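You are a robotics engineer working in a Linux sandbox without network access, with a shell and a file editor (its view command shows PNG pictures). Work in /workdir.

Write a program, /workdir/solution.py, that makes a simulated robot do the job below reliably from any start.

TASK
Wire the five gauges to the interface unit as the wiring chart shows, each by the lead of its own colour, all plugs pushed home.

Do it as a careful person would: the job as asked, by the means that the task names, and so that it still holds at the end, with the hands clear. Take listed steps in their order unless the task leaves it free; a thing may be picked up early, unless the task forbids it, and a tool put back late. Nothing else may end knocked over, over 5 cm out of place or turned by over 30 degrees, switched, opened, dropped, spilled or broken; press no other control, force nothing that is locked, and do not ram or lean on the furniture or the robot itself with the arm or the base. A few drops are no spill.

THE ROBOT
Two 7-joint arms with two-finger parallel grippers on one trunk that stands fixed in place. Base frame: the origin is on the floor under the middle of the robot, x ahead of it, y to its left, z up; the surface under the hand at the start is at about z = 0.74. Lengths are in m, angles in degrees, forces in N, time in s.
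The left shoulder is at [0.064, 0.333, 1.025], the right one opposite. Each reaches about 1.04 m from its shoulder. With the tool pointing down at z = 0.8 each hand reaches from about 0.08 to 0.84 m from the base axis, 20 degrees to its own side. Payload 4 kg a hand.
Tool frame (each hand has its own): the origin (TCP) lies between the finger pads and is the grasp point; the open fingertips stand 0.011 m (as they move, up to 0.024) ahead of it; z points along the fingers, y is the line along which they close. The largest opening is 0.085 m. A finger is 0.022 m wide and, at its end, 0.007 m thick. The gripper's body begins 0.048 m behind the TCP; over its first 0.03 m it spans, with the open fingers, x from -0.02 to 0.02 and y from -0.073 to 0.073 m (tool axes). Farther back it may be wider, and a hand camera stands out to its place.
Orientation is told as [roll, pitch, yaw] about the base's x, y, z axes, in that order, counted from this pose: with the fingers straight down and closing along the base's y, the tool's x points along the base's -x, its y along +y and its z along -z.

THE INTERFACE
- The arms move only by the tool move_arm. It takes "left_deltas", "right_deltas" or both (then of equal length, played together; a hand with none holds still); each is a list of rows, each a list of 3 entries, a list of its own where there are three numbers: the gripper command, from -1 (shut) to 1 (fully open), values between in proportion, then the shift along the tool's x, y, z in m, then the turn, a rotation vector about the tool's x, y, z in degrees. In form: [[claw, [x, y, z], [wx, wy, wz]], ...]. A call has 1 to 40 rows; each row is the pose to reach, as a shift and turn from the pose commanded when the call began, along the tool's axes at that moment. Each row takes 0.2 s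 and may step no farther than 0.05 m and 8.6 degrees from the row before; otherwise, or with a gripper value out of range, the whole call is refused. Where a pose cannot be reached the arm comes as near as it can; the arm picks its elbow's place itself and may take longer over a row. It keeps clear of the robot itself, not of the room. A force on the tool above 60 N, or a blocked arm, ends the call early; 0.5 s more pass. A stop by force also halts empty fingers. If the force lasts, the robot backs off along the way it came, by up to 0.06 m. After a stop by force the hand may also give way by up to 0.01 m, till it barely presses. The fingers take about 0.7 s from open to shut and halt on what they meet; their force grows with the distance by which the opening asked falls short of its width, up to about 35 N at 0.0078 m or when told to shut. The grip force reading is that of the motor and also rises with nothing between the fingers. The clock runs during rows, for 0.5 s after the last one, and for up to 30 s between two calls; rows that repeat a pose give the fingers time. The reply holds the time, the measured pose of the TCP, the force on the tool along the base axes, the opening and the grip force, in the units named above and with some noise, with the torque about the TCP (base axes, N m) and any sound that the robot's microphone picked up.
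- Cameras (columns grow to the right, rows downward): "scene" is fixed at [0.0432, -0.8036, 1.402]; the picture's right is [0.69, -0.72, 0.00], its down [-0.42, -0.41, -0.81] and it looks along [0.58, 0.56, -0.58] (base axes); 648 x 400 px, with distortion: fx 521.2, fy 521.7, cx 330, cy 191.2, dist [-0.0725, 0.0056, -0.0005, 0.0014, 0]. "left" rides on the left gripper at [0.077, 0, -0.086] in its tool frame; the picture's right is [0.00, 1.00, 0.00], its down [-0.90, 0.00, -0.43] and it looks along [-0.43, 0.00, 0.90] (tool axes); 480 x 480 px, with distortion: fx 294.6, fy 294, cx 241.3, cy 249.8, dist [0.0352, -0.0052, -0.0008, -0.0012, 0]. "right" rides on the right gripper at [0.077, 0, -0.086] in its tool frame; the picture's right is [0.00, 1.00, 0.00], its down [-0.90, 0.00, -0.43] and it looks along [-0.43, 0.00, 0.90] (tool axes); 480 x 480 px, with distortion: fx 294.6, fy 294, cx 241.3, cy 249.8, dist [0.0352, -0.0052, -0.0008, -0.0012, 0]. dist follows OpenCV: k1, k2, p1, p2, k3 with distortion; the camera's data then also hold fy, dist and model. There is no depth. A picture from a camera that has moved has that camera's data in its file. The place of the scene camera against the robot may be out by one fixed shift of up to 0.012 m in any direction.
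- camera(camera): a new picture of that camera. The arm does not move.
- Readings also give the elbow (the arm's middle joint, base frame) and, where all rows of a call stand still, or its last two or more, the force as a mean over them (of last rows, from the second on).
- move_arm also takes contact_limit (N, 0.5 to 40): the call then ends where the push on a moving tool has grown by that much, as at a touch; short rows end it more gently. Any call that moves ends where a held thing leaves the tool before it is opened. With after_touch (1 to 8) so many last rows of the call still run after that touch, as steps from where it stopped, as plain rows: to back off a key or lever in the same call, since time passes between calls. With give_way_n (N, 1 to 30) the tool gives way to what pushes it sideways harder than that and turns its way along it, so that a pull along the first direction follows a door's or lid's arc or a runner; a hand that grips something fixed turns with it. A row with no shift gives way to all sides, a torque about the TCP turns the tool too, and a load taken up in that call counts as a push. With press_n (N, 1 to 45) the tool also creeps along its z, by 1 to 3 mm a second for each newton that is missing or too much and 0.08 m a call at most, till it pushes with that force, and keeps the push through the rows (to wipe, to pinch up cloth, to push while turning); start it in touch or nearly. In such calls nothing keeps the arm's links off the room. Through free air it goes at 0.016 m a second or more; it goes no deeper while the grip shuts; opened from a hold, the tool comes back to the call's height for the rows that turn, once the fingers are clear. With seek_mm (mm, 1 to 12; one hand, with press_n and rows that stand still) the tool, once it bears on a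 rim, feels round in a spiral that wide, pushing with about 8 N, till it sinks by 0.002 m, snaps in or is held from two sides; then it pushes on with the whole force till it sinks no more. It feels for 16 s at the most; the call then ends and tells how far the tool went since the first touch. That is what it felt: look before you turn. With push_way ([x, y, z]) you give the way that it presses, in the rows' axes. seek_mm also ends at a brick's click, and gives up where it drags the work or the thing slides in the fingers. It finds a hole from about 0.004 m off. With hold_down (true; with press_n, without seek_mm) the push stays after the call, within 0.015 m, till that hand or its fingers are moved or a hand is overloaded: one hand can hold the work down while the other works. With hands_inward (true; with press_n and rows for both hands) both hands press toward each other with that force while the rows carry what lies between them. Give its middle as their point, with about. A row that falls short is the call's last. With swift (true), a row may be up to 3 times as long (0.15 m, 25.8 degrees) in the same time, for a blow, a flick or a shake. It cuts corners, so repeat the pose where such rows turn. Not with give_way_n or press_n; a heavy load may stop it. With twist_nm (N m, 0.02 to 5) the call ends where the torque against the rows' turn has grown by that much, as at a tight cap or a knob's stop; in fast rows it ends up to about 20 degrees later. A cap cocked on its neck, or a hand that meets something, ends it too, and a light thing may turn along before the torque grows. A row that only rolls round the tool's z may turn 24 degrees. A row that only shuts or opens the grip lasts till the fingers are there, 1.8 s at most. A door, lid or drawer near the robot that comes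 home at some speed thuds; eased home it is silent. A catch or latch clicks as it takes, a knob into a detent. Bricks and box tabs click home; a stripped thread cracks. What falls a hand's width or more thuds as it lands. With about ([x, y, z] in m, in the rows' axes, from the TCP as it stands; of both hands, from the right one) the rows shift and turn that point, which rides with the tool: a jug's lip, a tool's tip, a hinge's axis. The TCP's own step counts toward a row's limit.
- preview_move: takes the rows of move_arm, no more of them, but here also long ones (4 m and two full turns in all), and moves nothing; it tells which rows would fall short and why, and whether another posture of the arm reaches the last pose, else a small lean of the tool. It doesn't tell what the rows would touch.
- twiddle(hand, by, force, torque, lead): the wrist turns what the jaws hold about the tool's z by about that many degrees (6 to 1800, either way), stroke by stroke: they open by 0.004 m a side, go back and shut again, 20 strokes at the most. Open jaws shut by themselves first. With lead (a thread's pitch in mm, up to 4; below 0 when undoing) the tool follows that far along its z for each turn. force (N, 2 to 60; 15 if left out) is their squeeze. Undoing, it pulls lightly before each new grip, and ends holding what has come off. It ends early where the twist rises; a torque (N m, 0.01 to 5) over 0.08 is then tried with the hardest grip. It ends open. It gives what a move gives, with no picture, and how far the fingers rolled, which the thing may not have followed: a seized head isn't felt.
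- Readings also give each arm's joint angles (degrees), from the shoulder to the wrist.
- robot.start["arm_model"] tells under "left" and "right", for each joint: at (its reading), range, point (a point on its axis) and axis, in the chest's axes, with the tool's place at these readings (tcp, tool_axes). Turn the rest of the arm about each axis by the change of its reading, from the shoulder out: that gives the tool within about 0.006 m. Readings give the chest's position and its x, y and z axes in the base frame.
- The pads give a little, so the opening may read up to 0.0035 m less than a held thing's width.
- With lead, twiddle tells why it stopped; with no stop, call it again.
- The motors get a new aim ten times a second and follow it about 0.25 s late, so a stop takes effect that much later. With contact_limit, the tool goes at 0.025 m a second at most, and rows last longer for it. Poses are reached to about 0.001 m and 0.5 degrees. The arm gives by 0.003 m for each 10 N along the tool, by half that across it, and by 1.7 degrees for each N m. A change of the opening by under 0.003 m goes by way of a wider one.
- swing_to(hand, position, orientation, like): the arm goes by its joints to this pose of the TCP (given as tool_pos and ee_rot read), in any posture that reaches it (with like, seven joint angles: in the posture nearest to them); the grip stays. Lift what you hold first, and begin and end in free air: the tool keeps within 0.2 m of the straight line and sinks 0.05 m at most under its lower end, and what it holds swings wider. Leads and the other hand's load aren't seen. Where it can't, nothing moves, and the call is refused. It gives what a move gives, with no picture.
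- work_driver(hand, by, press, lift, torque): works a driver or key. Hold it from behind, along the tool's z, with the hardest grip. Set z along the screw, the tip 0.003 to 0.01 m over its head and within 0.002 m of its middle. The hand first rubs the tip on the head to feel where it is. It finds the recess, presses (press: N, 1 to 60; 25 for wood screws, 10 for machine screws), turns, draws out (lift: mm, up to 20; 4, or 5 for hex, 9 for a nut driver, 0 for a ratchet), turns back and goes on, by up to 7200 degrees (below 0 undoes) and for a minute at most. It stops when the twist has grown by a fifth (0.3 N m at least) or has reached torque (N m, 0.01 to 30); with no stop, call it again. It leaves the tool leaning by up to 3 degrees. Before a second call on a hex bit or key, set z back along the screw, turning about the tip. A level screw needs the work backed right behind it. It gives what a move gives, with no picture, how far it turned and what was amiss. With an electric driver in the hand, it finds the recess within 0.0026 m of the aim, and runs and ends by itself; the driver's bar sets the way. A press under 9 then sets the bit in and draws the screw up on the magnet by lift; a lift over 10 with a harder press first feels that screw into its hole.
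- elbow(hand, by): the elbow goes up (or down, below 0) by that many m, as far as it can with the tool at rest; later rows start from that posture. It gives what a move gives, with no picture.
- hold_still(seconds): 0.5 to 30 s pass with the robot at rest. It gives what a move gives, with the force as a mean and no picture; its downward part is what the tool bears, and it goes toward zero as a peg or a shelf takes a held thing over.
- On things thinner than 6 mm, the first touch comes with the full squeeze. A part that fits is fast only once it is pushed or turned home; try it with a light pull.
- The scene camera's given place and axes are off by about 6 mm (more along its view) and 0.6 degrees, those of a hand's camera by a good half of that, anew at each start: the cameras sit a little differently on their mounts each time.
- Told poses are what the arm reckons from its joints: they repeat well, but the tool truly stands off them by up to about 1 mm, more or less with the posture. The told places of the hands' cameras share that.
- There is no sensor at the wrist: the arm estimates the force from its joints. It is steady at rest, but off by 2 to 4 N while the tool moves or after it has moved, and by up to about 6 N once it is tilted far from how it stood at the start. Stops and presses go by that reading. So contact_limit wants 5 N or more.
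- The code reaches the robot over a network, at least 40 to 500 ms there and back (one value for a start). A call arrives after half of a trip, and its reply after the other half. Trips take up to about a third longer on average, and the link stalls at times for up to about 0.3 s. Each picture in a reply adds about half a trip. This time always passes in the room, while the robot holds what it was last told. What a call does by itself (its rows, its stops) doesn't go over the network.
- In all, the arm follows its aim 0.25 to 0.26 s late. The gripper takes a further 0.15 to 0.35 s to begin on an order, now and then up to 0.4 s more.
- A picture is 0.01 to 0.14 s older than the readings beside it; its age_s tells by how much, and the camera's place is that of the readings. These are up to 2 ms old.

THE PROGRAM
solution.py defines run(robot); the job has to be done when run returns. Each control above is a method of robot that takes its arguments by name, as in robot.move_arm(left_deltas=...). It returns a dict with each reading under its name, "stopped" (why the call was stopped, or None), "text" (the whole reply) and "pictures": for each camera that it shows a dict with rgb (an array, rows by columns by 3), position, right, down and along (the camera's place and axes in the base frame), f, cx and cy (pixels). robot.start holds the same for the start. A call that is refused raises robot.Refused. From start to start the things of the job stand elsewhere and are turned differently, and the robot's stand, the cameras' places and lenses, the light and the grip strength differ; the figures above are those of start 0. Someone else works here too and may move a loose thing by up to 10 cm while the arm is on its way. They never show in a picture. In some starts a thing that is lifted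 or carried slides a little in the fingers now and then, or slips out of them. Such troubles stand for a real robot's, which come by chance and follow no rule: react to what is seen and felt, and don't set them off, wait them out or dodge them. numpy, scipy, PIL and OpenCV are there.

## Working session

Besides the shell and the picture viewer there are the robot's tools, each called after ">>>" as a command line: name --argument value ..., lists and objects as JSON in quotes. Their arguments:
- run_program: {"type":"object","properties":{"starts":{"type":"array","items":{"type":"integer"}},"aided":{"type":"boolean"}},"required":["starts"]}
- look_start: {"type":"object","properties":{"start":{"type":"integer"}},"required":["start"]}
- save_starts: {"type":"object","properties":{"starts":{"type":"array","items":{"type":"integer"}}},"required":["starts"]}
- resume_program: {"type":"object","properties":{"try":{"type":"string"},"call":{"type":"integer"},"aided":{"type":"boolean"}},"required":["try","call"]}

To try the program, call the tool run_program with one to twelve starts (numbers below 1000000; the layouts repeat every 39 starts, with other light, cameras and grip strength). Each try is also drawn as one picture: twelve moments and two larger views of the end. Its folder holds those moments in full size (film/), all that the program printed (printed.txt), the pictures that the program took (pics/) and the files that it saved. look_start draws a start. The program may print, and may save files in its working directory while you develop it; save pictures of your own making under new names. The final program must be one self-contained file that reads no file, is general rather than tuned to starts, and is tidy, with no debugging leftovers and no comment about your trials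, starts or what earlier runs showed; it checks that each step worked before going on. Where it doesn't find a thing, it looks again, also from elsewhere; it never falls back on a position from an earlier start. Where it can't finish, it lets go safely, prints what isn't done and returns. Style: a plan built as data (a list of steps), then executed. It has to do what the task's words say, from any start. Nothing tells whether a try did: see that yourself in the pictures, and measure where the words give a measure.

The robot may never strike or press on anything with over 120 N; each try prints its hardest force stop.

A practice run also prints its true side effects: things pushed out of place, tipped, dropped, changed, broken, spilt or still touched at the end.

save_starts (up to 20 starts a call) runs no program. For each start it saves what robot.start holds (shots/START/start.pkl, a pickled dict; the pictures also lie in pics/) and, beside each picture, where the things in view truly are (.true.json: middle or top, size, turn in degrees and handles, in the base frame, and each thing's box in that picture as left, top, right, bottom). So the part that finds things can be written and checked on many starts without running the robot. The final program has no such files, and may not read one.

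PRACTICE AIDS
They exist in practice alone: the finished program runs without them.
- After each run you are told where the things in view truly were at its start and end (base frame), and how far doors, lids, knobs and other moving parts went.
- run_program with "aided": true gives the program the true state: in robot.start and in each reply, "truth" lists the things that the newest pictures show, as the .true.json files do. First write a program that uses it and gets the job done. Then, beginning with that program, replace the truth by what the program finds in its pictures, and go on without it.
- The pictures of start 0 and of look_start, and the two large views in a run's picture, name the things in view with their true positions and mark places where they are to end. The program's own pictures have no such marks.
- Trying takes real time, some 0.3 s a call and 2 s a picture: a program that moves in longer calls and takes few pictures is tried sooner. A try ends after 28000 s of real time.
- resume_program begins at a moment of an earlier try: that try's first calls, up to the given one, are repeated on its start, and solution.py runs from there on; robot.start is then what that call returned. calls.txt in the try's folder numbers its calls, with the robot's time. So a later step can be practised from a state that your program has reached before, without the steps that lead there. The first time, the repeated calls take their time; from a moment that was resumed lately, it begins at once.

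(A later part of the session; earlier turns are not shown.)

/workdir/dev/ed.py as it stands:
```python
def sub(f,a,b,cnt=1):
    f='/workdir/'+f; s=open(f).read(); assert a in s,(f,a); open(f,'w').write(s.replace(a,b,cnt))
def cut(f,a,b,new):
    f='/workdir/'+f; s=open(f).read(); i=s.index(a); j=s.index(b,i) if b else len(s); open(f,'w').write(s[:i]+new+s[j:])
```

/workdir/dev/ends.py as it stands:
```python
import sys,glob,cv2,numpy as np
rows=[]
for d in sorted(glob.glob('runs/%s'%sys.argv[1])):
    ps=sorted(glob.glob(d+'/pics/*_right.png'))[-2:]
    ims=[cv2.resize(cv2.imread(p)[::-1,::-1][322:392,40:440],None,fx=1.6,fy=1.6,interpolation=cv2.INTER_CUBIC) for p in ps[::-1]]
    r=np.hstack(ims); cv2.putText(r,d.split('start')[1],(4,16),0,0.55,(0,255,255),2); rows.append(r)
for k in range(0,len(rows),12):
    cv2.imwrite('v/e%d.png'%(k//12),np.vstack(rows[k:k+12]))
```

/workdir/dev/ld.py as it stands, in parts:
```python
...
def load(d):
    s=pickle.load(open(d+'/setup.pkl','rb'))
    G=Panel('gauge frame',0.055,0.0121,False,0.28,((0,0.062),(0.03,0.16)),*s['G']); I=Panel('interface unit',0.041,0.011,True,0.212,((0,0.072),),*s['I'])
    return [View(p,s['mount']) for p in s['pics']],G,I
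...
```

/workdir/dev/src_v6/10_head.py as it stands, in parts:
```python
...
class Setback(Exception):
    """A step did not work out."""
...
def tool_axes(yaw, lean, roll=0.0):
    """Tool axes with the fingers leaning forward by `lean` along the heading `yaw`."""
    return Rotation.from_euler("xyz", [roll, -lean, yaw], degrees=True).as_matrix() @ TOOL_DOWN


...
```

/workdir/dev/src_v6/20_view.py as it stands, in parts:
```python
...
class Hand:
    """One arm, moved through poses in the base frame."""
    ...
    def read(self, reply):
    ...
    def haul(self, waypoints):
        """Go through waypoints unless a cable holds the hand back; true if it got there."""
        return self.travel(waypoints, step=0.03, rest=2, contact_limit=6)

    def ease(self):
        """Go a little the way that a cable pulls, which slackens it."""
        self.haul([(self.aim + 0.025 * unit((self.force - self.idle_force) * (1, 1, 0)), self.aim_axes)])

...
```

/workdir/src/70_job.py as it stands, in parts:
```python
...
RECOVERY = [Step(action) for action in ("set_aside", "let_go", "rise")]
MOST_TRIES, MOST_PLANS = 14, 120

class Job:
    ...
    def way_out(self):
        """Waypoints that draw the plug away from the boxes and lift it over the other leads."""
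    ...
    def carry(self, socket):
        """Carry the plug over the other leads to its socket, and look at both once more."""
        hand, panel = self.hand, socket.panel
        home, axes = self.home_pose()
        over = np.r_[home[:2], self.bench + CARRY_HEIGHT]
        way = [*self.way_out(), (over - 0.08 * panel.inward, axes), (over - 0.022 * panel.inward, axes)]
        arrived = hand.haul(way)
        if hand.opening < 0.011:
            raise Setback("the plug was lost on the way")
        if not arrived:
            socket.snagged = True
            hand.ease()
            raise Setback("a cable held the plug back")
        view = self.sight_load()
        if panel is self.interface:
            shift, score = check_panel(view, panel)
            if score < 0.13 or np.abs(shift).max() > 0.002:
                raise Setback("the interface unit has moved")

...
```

```bash
cd /workdir && cp solution.py dev/final_v7.py && cp -r src dev/src_v7 && python3 dev/ends.py '030*'; grep -c swing_to runs/030*/calls.txt; ls runs/030_start3925/pics | wc -l; cat dev/show.py; cat runs/030_start3925/pics/$(ls runs/030_start3925/pics | grep json | tail -1)
```

```text
runs/030_start3915/calls.txt:1
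runs/030_start3917/calls.txt:1
runs/030_start3918/calls.txt:1
runs/030_start3919/calls.txt:1
runs/030_start3920/calls.txt:1
runs/030_start3921/calls.txt:1
runs/030_start3922/calls.txt:1
runs/030_start3923/calls.txt:1
runs/030_start3925/calls.txt:1
runs/030_start3932/calls.txt:1
runs/030_start3942/calls.txt:2
runs/030_start3948/calls.txt:2
516
exec(open('/workdir/dev/ld.py').read())
# usage: show.py cols scale run n n n run n n ...   (n followed by c = crop at fingers)
ims=[];lab=[]
for a in sys.argv[3:]:
    if 'start' in a: d=a; continue
    s=pic(d,int(a.rstrip('c'))); im=s['v'].rgb
    if a.endswith('c'): im=cv2.resize(im[215:375,165:325],None,fx=3,fy=3,interpolation=cv2.INTER_CUBIC)
    ims.append(im[::-1,::-1]); lab.append(d.split('start')[1]+':'+s['name'])
mont(ims,int(sys.argv[1]),scale=float(sys.argv[2]),labels=lab)
{"position": [0.571, -0.276, 0.978], "right": [-0.0227, 0.9997, 0.0008], "down": [0.5676, 0.0121, 0.8232], "along": [0.823, 0.0191, -0.5676], "f": 294.6, "cx": 241.3, "cy": 249.8, "fy": 294.0, "dist": [0.0352, -0.0052, -0.0008, -0.0012, 0], "model": "radial", "age_s": 0.101}
```

View /workdir/v/e0.png

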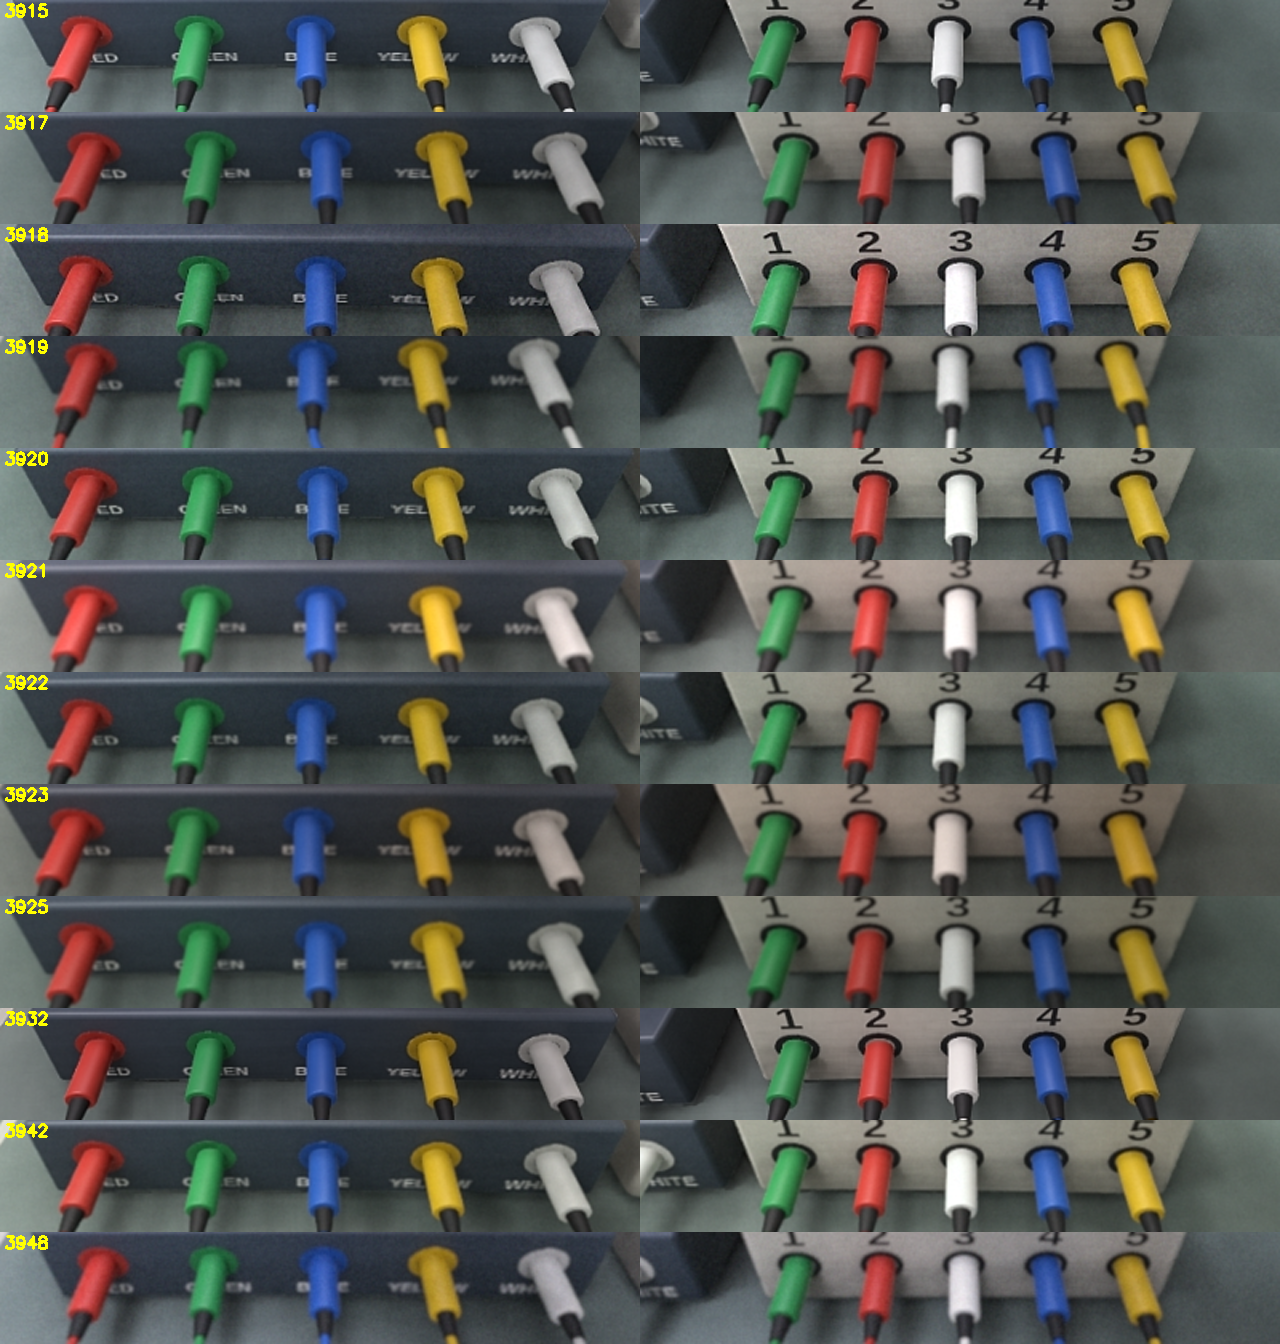

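```bash
cd /workdir && cat > dev/tops.py <<'E'
import sys,glob,cv2,json,numpy as np
d=sys.argv[1]; ims=[]
for p in sorted(glob.glob('runs/%s/pics/*_right.json'%d),key=lambda p:int(p.split('/')[-1].split('_')[0])):
    j=json.load(open(p))
    if abs(j['position'][2]-1.022)<0.004 and j['along'][2]<-0.6:
        im=cv2.imread(p[:-4]+'png')[::-1,::-1][215:480,80:400].copy()
        cv2.putText(im,p.split('/')[-1].split('_')[0],(4,16),0,0.55,(0,255,255),2); ims.append(im)
print(len(ims))
a,b=int(sys.argv[2]),int(sys.argv[3]); ims=ims[a:b]
while len(ims)%4: ims.append(ims[0]*0)
cv2.imwrite('v/m.png',np.vstack([np.hstack(ims[k:k+4]) for k in range(0,len(ims),4)]))
E
python3 dev/tops.py 030_start3925 0 16; cp v/m.png v/m0.png; python3 dev/tops.py 030_start3925 16 36
```

```text
32
32
```

View /workdir/v/m0.png

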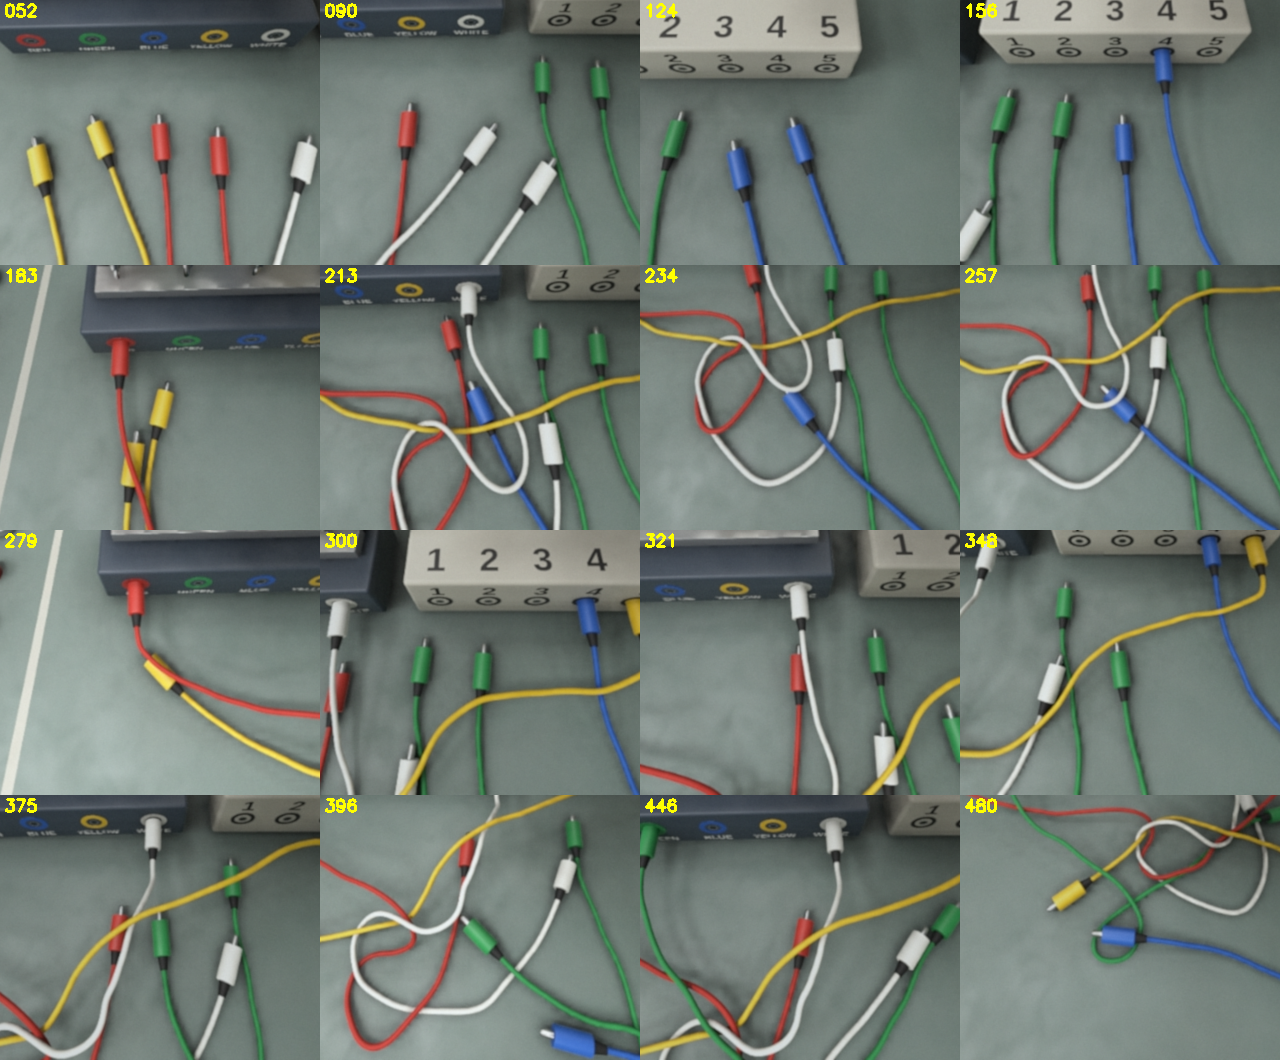

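View /workdir/v/m.png

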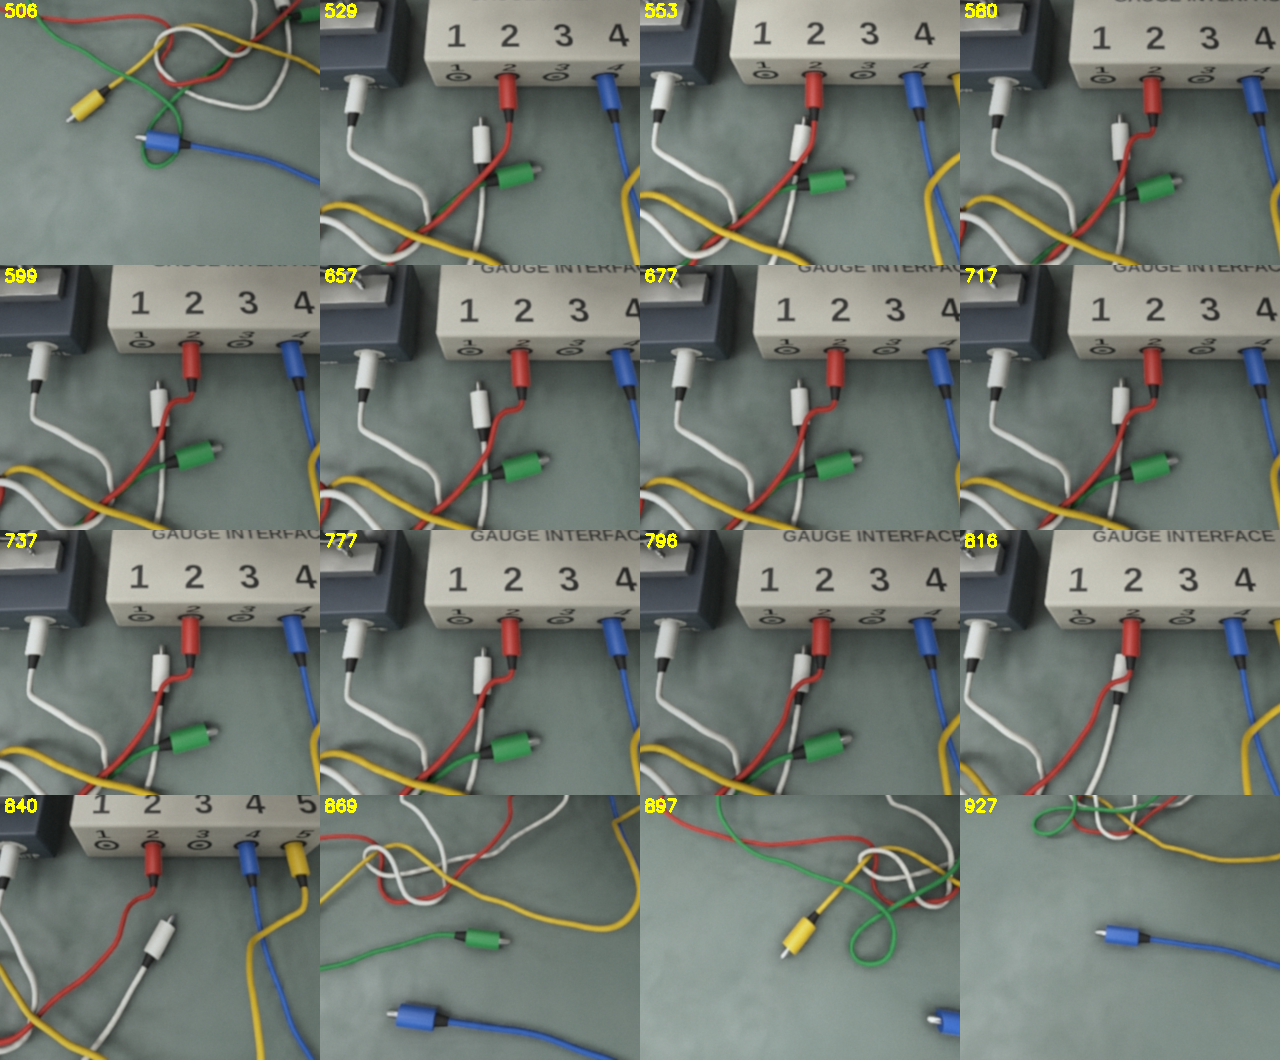

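```bash
cd /workdir && python3 - <<'E'
import glob,cv2,json,numpy as np
d='030_start3925'
ps=sorted(glob.glob('runs/%s/pics/*_right.json'%d),key=lambda p:int(p.split('/')[-1].split('_')[0]))
n=[int(p.split('/')[-1].split('_')[0]) for p in ps]
ims=[]
for t in (529,553,580,599,657,677,717,737,777,796,816,156):
    p=ps[n.index(t)+1]; j=json.load(open(p)); print(t,j['position'],j['along'])
    im=cv2.imread(p[:-4]+'png')[::-1,::-1][130:395,80:400].copy()
    cv2.putText(im,p.split('/')[-1].split('_')[0],(4,16),0,0.55,(0,255,255),2); ims.append(im)
cv2.imwrite('v/m.png',np.vstack([np.hstack(ims[k:k+4]) for k in range(0,len(ims),4)]))
print([k for k in n if 150<k<215])
E
```

```text
529 [0.5743, -0.5483, 0.978] [0.8245, -0.001, -0.5658]
553 [0.5603, -0.5075, 0.8892] [0.6435, 0.0787, -0.7614]
580 [0.5737, -0.5478, 0.9769] [0.8266, 0.002, -0.5627]
599 [0.5644, -0.4876, 0.8907] [0.6456, 0.055, -0.7618]
657 [0.5768, -0.4325, 0.8893] [0.5982, -0.2514, -0.7609]
677 [0.5795, -0.4302, 0.8894] [0.5876, -0.2747, -0.7611]
717 [0.5852, -0.426, 0.8895] [0.558, -0.3298, -0.7615]
737 [0.5863, -0.4261, 0.8886] [0.5532, -0.3368, -0.7619]
777 [0.5734, -0.5475, 0.9773] [0.8244, -0.0006, -0.566]
796 [0.5744, -0.5479, 0.9782] [0.8219, 0.0011, -0.5697]
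816 [0.5988, -0.4285, 0.8899] [0.4888, -0.4261, -0.7613]
156 [0.54, -0.5603, 0.8894] [0.648, 0.0419, -0.7605]
[151, 154, 156, 159, 164, 174, 176, 178, 180, 183, 186, 190, 193, 205, 207, 209, 211, 213]
```

View /workdir/v/m.png

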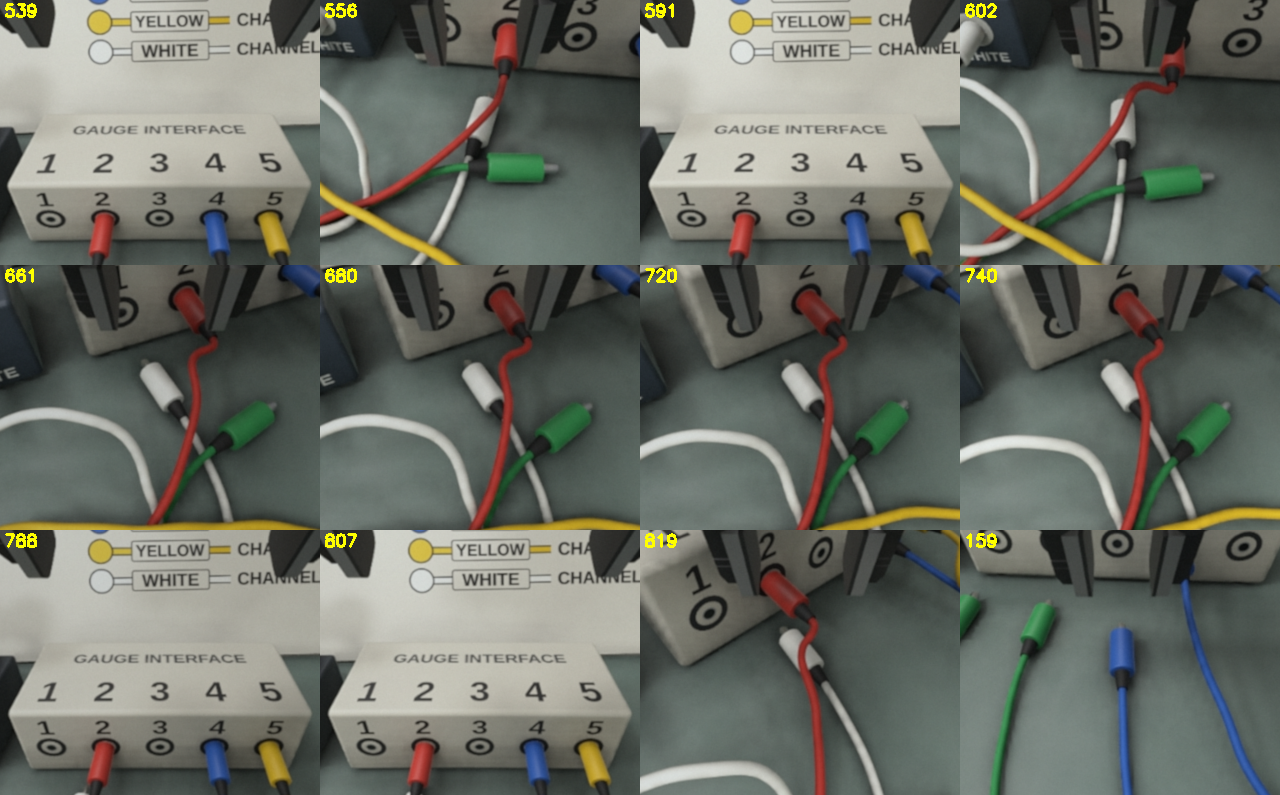

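```bash
cd /workdir && python3 - <<'E'
import glob
n=sorted(int(p.split('/')[-1].split('_')[0]) for p in glob.glob('runs/030_start3925/pics/*_right.json'))
L=[l.split() for l in open('runs/030_start3925/calls.txt')]
cams=[int(l[0]) for l in L if l[-1]=='camera']
print(len(n),len(cams)); m=dict(zip(n[-len(cams):],cams)); print({k:m[k] for k in (156,159,164,174,321,348)})
c=m[164]
for l in L[c-2:c+11]: print(*l)
E
cat dev/wrap.py | head -70; cat dev/exp.py | head -40; grep -h -B3 -A1 "cable held" runs/02[4-8]*/log.txt | cut -c1-260 | head -50
```

```text
256 255
{156: 127, 159: 130, 164: 134, 174: 142, 321: 278, 348: 303}
133 273.7 s move_arm
134 273.9 s camera
135 286.8 s move_arm
136 288.9 s move_arm
137 294.3 s move_arm
138 299.8 s move_arm
139 301.6 s move_arm
140 309.6 s move_arm
141 311.6 s move_arm
142 311.9 s camera
143 316.1 s move_arm
144 316.3 s camera
145 320.0 s move_arm


# ======== dev wrapper
import builtins as _bi, pickle as _pk, sys as _sys, traceback as _tb
_run=run; LIMIT=1800
def run(robot):
    np.set_printoptions(precision=4,suppress=True,linewidth=250,legacy='1.25')
    L=open('log.txt','w'); st=dict(n=0,pic=0,t=0,job=None)
    def log(*a): _bi.print(*a,file=L,flush=True)
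    def caller():
        f=_sys._getframe(2); names=[]
        while f:
            if isinstance(f.f_locals.get('self'),Job) and f.f_code.co_name!='w': names.append(f.f_code.co_name)
            f=f.f_back
        return names[0] if names else '?'
    class Proxy:
        start=robot.start; Refused=robot.Refused
        def __getattr__(s,name):
            fn=getattr(robot,name)
            def call(**k):
                assert st['t']<LIMIT,'DEV TIME LIMIT'
                r=fn(**k); st['n']+=1; who=caller()
                if name=='camera':
                    j=st['job']; pic=dict(r['pictures'][k['camera']]); rgb=pic.pop('rgb')
                    pic['png']=cv2.imencode('.png',np.asarray(rgb))[1]
                    _pk.dump(dict(pic=pic,truth=r.get('truth'),mount=j.hand.mount_error,bench=j.bench,panels=[(p.middle,p.yaw) for p in j.panels],held=j.load and (j.load.socket.colour,j.load.middle,j.load.axis),
                        pose=(j.hand.position,j.hand.axes),done=[(x.colour,j.panels.index(x.panel),x.index,x.filled) for x in j.sockets]),open('p%03d_%s.pkl'%(st['pic'],who),'wb'))
                    log('#%d PIC %d %s'%(st['n'],st['pic'],who),r.get('heard') or ''); st['pic']+=1
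                    for t in r.get('truth') or []:
                        d=np.array(t.get('centre',[0,0,0]))-j.hand.position
                        if t['name'].endswith('plug') and np.linalg.norm(d[:2])<0.025 and d[2]>-0.12: log('      TRUE',t['name'],t['centre'],t['yaw']+90,t['tilt'],'in hand',(j.hand.axes.T@d*1e3).round(1))
                else:
                    st['t']=r.get('time')
                    log('#%d %s t=%s'%(st['n'],who,r.get('time')),r['right_tool_pos'],r['right_ee_rot'],'F',r['right_wrist_force'],'o',r['right_opening'],(r['stopped'] or '')[:110],r.get('heard') or '','J',*np.rint(r['right_joint angles']).astype(int))
                return r
            return call
    def spy(owner,name,show=lambda a,r:r):
        f=owner[name] if isinstance(owner,dict) else getattr(owner,name)
        def w(*a,**k):
            if name in ('take','press','search'): log('==',name,repr(a[1]))
            try: r=f(*a,**k)
            except Setback as e: log('  !!',name,e); raise
            if not (r is None and name not in shows) and not (name in ('fit_plug','size_up') and 'review' in [x.name for x in _tb.extract_stack()]): log('  >',name,show(a,r))
            return r
        w.__name__=name
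        if isinstance(owner,dict): owner[name]=w
        else: setattr(owner,name,w)
    Plug.__repr__=lambda p:'%s%s y%.1f p%.1f s%.2f'%(p.colour,p.middle,p.yaw,p.pitch,p.score)
    Socket.__repr__=lambda s:s.colour[0]+s.panel.name[0].upper()
    Grasp.__repr__=lambda g:'GRASP%s y%.0f w%.3f e%s body%d rev%d c%.2f'%(g.position,g.yaw,g.width,(np.array(g.entry)*1e3).round(),g.on_body,g.reverse,g.cost)
    g=globals()
    for n in ('fit_plug','check_panel','read_chart','free_place','plan_grasp','follow_panel'): spy(g,n)
    spy(g,'finger_sighting',lambda a,r:r[2])
    init=Job.__init__
    def ini(s,r): st['job']=s; init(s,r)
    Job.__init__=ini
    shows=dict(calibrate=lambda a,r:(round(r,2),a[0].hand.mount_error,[(p.middle,round(p.yaw,1)) for p in a[0].panels],round(a[0].bench,4)),
      survey=lambda a,r:[(s,s.plug.middle[:2].round(3),round(s.plug.yaw),round(s.plug.clutter,1)) for s in a[0].sockets if s.plug], plan=lambda a,r:[x.subjects[0] if x.action=='take' else x.action for x in r if x.action not in ('carry','insert','review')], sight_load=lambda a,r:((a[0].load.middle*1e3).round(1),round(np.degrees(np.arcsin(a[0].load.axis[2])),1)),
      inspect=lambda a,r:([(s,round(s.out*1e3,1)) for s in a[0].sockets if s.filled and s.panel is a[1]],a[1].middle,round(a[1].yaw,1),a[0].hand.snaps,a[0].hand.pops))
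    for n in ('calibrate','survey','sight_load','plan','size_up','push','set_aside','take','carry','insert','press','search','review','inspect'):
        if hasattr(Job,n): spy(Job,n,shows.get(n,lambda a,r:r))
    import builtins; notes=[]
    g['print']=lambda *a: (notes.append(' '.join(repr(x) if isinstance(x,Socket) else str(x) for x in a)),log('PRINT',*a))
    try: _run(Proxy())
    except Exception: log(_tb.format_exc()); _bi.print(_tb.format_exc()[-60:])
    j=st['job']; builtins.print('t',st['t'],'pics',st['pic'],'filled',sum(s.filled for s in j.sockets),'snaps',j.hand.snaps,'pops',j.hand.pops,'setbacks',len(notes),*[n for n in notes if 'Not done' in n])

def run(robot):
    np.set_printoptions(precision=4,suppress=True)
    def tr():
        r=robot.camera(camera='right'); print([(t['centre'],t['tilt']) for t in r['truth'] if t['name']=='white plug' and t['centre'][1]>-0.3]); return r
    r=dict(robot.start); r['pictures']=tr()['pictures']
    class P:
        start=r
        def __getattr__(s,n): return getattr(robot,n)
    h=Hand(P(),'right'); h.width=0
    p=h.aim+(0.006,0,0)
    for dz in (0,1,2,0,-1,0):
        h.travel([(p+(0,0,dz/1000),h.aim_axes)],rest=1,touching=True); print(dz,h.position,h.force,h.snaps)
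    h.move(h.position,touching=True); h.grip(0.024); tr()
#250 check_hold t=595.1 [0.5857, -0.3525, 0.7727] [0.1, -15.1, -12.3] F [0.3, -0.2, 0.3] o 0.0139   J -36 59 -59 105 -99 -50 -75
#251 carry t=606.5 [0.5622, -0.1861, 0.8332] [-0.5, -15.8, -3.7] F [1.8, -1.5, -0.1] o 0.0139 stopped in row 10 (right hand): the force on the tool changed by as much as was asked; the commanded pose now   J -17 54 -64 103 -106 -58 -81
#252 carry t=609.5 [0.5814, -0.1971, 0.8346] [0.1, -15.5, -3.7] F [-0.5, -2.5, 0.1] o 0.0139   J -19 55 -64 100 -107 -58 -77
  !! carry a cable held the plug back
PRINT carry green plug in socket 2 of the gauge frame - a cable held the plug back
  > free_place [ 0.5561 -0.2657  0.7453]
--
  > sight_load (array([ 0.5, -0.4, 22.1]), 16.4)
#291 carry t=713.8 [0.5603, -0.183, 0.8328] [-0.3, -15.7, 5.9] F [0.7, -3.4, 0.4] o 0.0139 stopped in row 8 (right hand): the force on the tool changed by as much as was asked; the commanded pose now l  J -22 60 -73 104 -101 -64 -74
#292 carry t=716.0 [0.5643, -0.2065, 0.8342] [-0.1, -15.7, 6.5] F [-1.7, -0.3, 2.0] o 0.0139   J -25 60 -74 105 -101 -62 -70
  !! carry a cable held the plug back
PRINT carry green plug in socket 2 of the gauge frame - a cable held the plug back
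  > free_place [ 0.5641 -0.1697  0.7453]
--
  > sight_load (array([-2.5,  0. , 22.4]), 15.7)
#326 carry t=741.6 [0.6531, -0.5392, 0.8341] [0.2, -15.2, -15.9] F [0.8, -2.2, 3.1] o 0.014 stopped in row 9 (right hand): the force on the tool changed by as much as was asked; the commanded pose now l  J -38 50 -34 81 -143 -44 -22
#327 carry t=743.8 [0.6447, -0.5633, 0.8342] [0.2, -15.2, -15.9] F [2.2, -0.2, 1.8] o 0.014   J -41 50 -35 81 -143 -44 -20
  !! carry a cable held the plug back
PRINT carry blue plug in socket 3 of the gauge frame - a cable held the plug back
  > free_place [ 0.6527 -0.5709  0.7458]
--
  > sight_load (array([-2.7, -0.1, 22.5]), 15.0)
#182 carry t=391.6 [0.6519, -0.4722, 0.8351] [0.2, -15.4, 0.7] F [1.4, 3.6, 1.1] o 0.014 stopped in row 10 (right hand): the force on the tool changed by as much as was asked; the commanded pose now   J -46 59 -60 85 -120 -54 -26
#183 carry t=393.7 [0.6585, -0.4488, 0.8347] [0.2, -15.3, 0.9] F [-1.0, 0.4, -0.4] o 0.014   J -43 58 -59 85 -120 -54 -28
  !! carry a cable held the plug back
PRINT carry white plug in socket 3 of the interface unit - a cable held the plug back
  > free_place [ 0.6525 -0.4564  0.7458]
--
#407 check_hold t=856.5 [0.6352, -0.1721, 0.7725] [0.1, -14.8, 65.9] F [0.1, 0.2, -1.0] o 0.014   J -23 74 -73 82 -112 -61 12
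#408 carry t=863.4 [0.6395, -0.2501, 0.8347] [0.0, -14.8, 53.0] F [2.3, 1.8, 0.7] o 0.014 stopped in row 7 (right hand): the force on the tool changed by as much as was asked; the commanded pose now l  J -32 68 -76 84 -115 -64 6
#409 carry t=865.4 [0.6623, -0.2431, 0.8343] [0.0, -14.9, 52.5] F [1.8, 0.8, -0.6] o 0.014   J -29 69 -75 79 -116 -66 8
  !! carry a cable held the plug back
PRINT carry yellow plug in socket 5 of the interface unit - a cable held the plug back
  > free_place [ 0.59   -0.1845  0.7458]
--
#249 check_hold t=571.4 [0.5878, -0.35, 0.7735] [0.0, -15.0, -13.4] F [-1.6, -2.3, -1.6] o 0.014   J -36 62 -62 104 -98 -54 -77
#250 carry t=582.1 [0.5636, -0.1966, 0.8346] [0.0, -15.6, -4.5] F [2.4, -2.8, -3.2] o 0.014 stopped in row 10 (right hand): the force on the tool changed by as much as was asked; the commanded pose now   J -20 56 -67 104 -104 -60 -82
#251 carry t=584.3 [0.5821, -0.2116, 0.8349] [0.1, -15.5, -4.5] F [-1.2, 1.0, -0.7] o 0.014   J -22 57 -67 101 -105 -60 -77
  !! carry a cable held the plug back
PRINT carry green plug in socket 2 of the gauge frame - a cable held the plug back
  > free_place [ 0.5577 -0.2441  0.7457]
--
  > sight_load (array([-4. ,  0.1, 22.8]), 14.3)
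#200 carry t=401.1 [0.6804, -0.4479, 0.8338] [0.2, -14.0, 7.1] F [-1.0, -0.2, 0.4] o 0.014 stopped in row 12 (right hand): the force on the tool changed by as much as was asked; the commanded pose now   J -36 56 -47 78 -135 -51 -10
#201 carry t=403.1 [0.6576, -0.4577, 0.8334] [0.2, -14.0, 7.1] F [0.1, 0.3, 0.4] o 0.014   J -40 54 -47 83 -135 -48 -11
  !! carry a cable held the plug back
PRINT carry white plug in socket 3 of the interface unit - a cable held the plug back
  > free_place [ 0.5966 -0.5035  0.7453]
--
  > sight_load (array([-0.6,  0.2, 22.3]), 16.2)
```

```bash
cd /workdir && cat src/10_head.py src/20_view.py > solution.py && cat >> solution.py <<'E'
def run(robot):
    np.set_printoptions(precision=4,suppress=True)
    s=robot.start
    print(s['right_tool_pos'],s['right_ee_rot'],s['right_wrist_force'],(s['stopped'] or '')[:40])
    r=dict(s); r['pictures']=robot.camera(camera='right')['pictures']; robot.camera(camera='scene')
    class P:
        start=r
        def __getattr__(s,n): return getattr(robot,n)
    h=Hand(P(),'right'); h.width=0
    print(h.haul([((0.62,-0.272,0.835),tool_axes(0,15)),((0.67,-0.272,0.835),tool_axes(0,15))]),h.position,h.force)
    robot.camera(camera='right'); robot.camera(camera='scene')
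E
```

```text
(no output)
```

>>> resume_program --try "030_start3925" --call 135

```text
start 3925: the program ran to its end; ended at 295 s after 5 calls; force stops 0; side effects: wg blue lead a is still touched; picture: runs/031_start3925/film.png
truly, at the start (base frame, m): yellow lead middle [0.491, -0.259, 0.744]; yellow plug middle [0.61, -0.182, 0.747], turned -65.0 degrees; yellow plug middle [0.628, -0.229, 0.747], turned -63.0 degrees; red lead middle [0.482, -0.301, 0.743]; red plug middle [0.626, -0.28, 0.747], turned -85.0 degrees; red plug middle [0.616, -0.327, 0.747], turned -92.0 degrees; white lead middle [0.479, -0.347, 0.744]; white plug middle [0.611, -0.394, 0.747], turned -117.0 degrees; white plug middle [0.586, -0.44, 0.747], turned -120.0 degrees; green lead middle [0.528, -0.49, 0.743]; green plug middle [0.667, -0.45, 0.747], turned -95.0 degrees; green plug middle [0.662, -0.502, 0.747], turned -95.0 degrees; blue lead middle [0.519, -0.631, 0.743]; blue plug middle [0.639, -0.558, 0.747], turned -70.0 degrees; blue plug middle [0.657, -0.607, 0.747], turned -70.0 degrees; white lamp module middle [0.679, -0.015, 0.75], turned 90.0 degrees
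truly, at the end (base frame, m): yellow lead middle [0.518, -0.216, 0.746]; yellow plug middle [0.621, -0.175, 0.747], turned -98.0 degrees; yellow plug middle [0.659, -0.197, 0.747], turned -105.0 degrees; red lead middle [0.554, -0.254, 0.749]; red plug middle [0.694, -0.164, 0.774], turned -89.0 degrees; red plug middle [0.678, -0.355, 0.747], turned -106.0 degrees; white lead middle [0.527, -0.35, 0.752]; white plug middle [0.699, -0.384, 0.774], turned -89.0 degrees; white plug middle [0.585, -0.443, 0.747], turned -114.0 degrees; green lead middle [0.528, -0.49, 0.743]; green plug middle [0.667, -0.45, 0.747], turned -95.0 degrees; green plug middle [0.662, -0.502, 0.747], turned -95.0 degrees; blue lead middle [0.58, -0.433, 0.768]; blue plug middle [0.678, -0.273, 0.816], turned -90.0 degrees; blue plug middle [0.7, -0.589, 0.774], turned -90.0 degrees; gauge frame middle [0.752, -0.273, 0.819], turned -89.0 degrees
[0.6099, -0.3515, 0.8342] [0.0, -15.2, 2.0] [2.4, -1.4, 0.7] stopped in row 13 (right hand): the forc
True [ 0.6704 -0.2727  0.8354] [-1.3 -0.4  0.1]
```

```bash
cd /workdir && python3 - <<'E'
exec(open('dev/ed.py').read())
sub('src/70_job.py','''        way = [*self.way_out(), (over - 0.08 * panel.inward, axes), (over - 0.022 * panel.inward, axes)]
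        arrived = hand.haul(way)
        if hand.opening < 0.011:
            raise Setback("the plug was lost on the way")
        if not arrived:
            socket.snagged = True
            hand.ease()
            raise Setback("a cable held the plug back")
''','''        way_in = [(over - before * panel.inward, axes) for before in (0.08, 0.022)]
        for _ in range(2):
            arrived = hand.haul(self.way_out() + way_in)
            if hand.opening < 0.011:
                raise Setback("the plug was lost on the way")
            if arrived:
                break
            hand.ease()
        else:
            socket.snagged = True
            raise Setback("a cable held the plug back")
''')
sub('src/70_job.py','MOST_TRIES, MOST_PLANS = 14, 120','MOST_TRIES, MOST_PLANS = 20, 120')
E
./mk.sh final
```

```text
1469 solution.py
```

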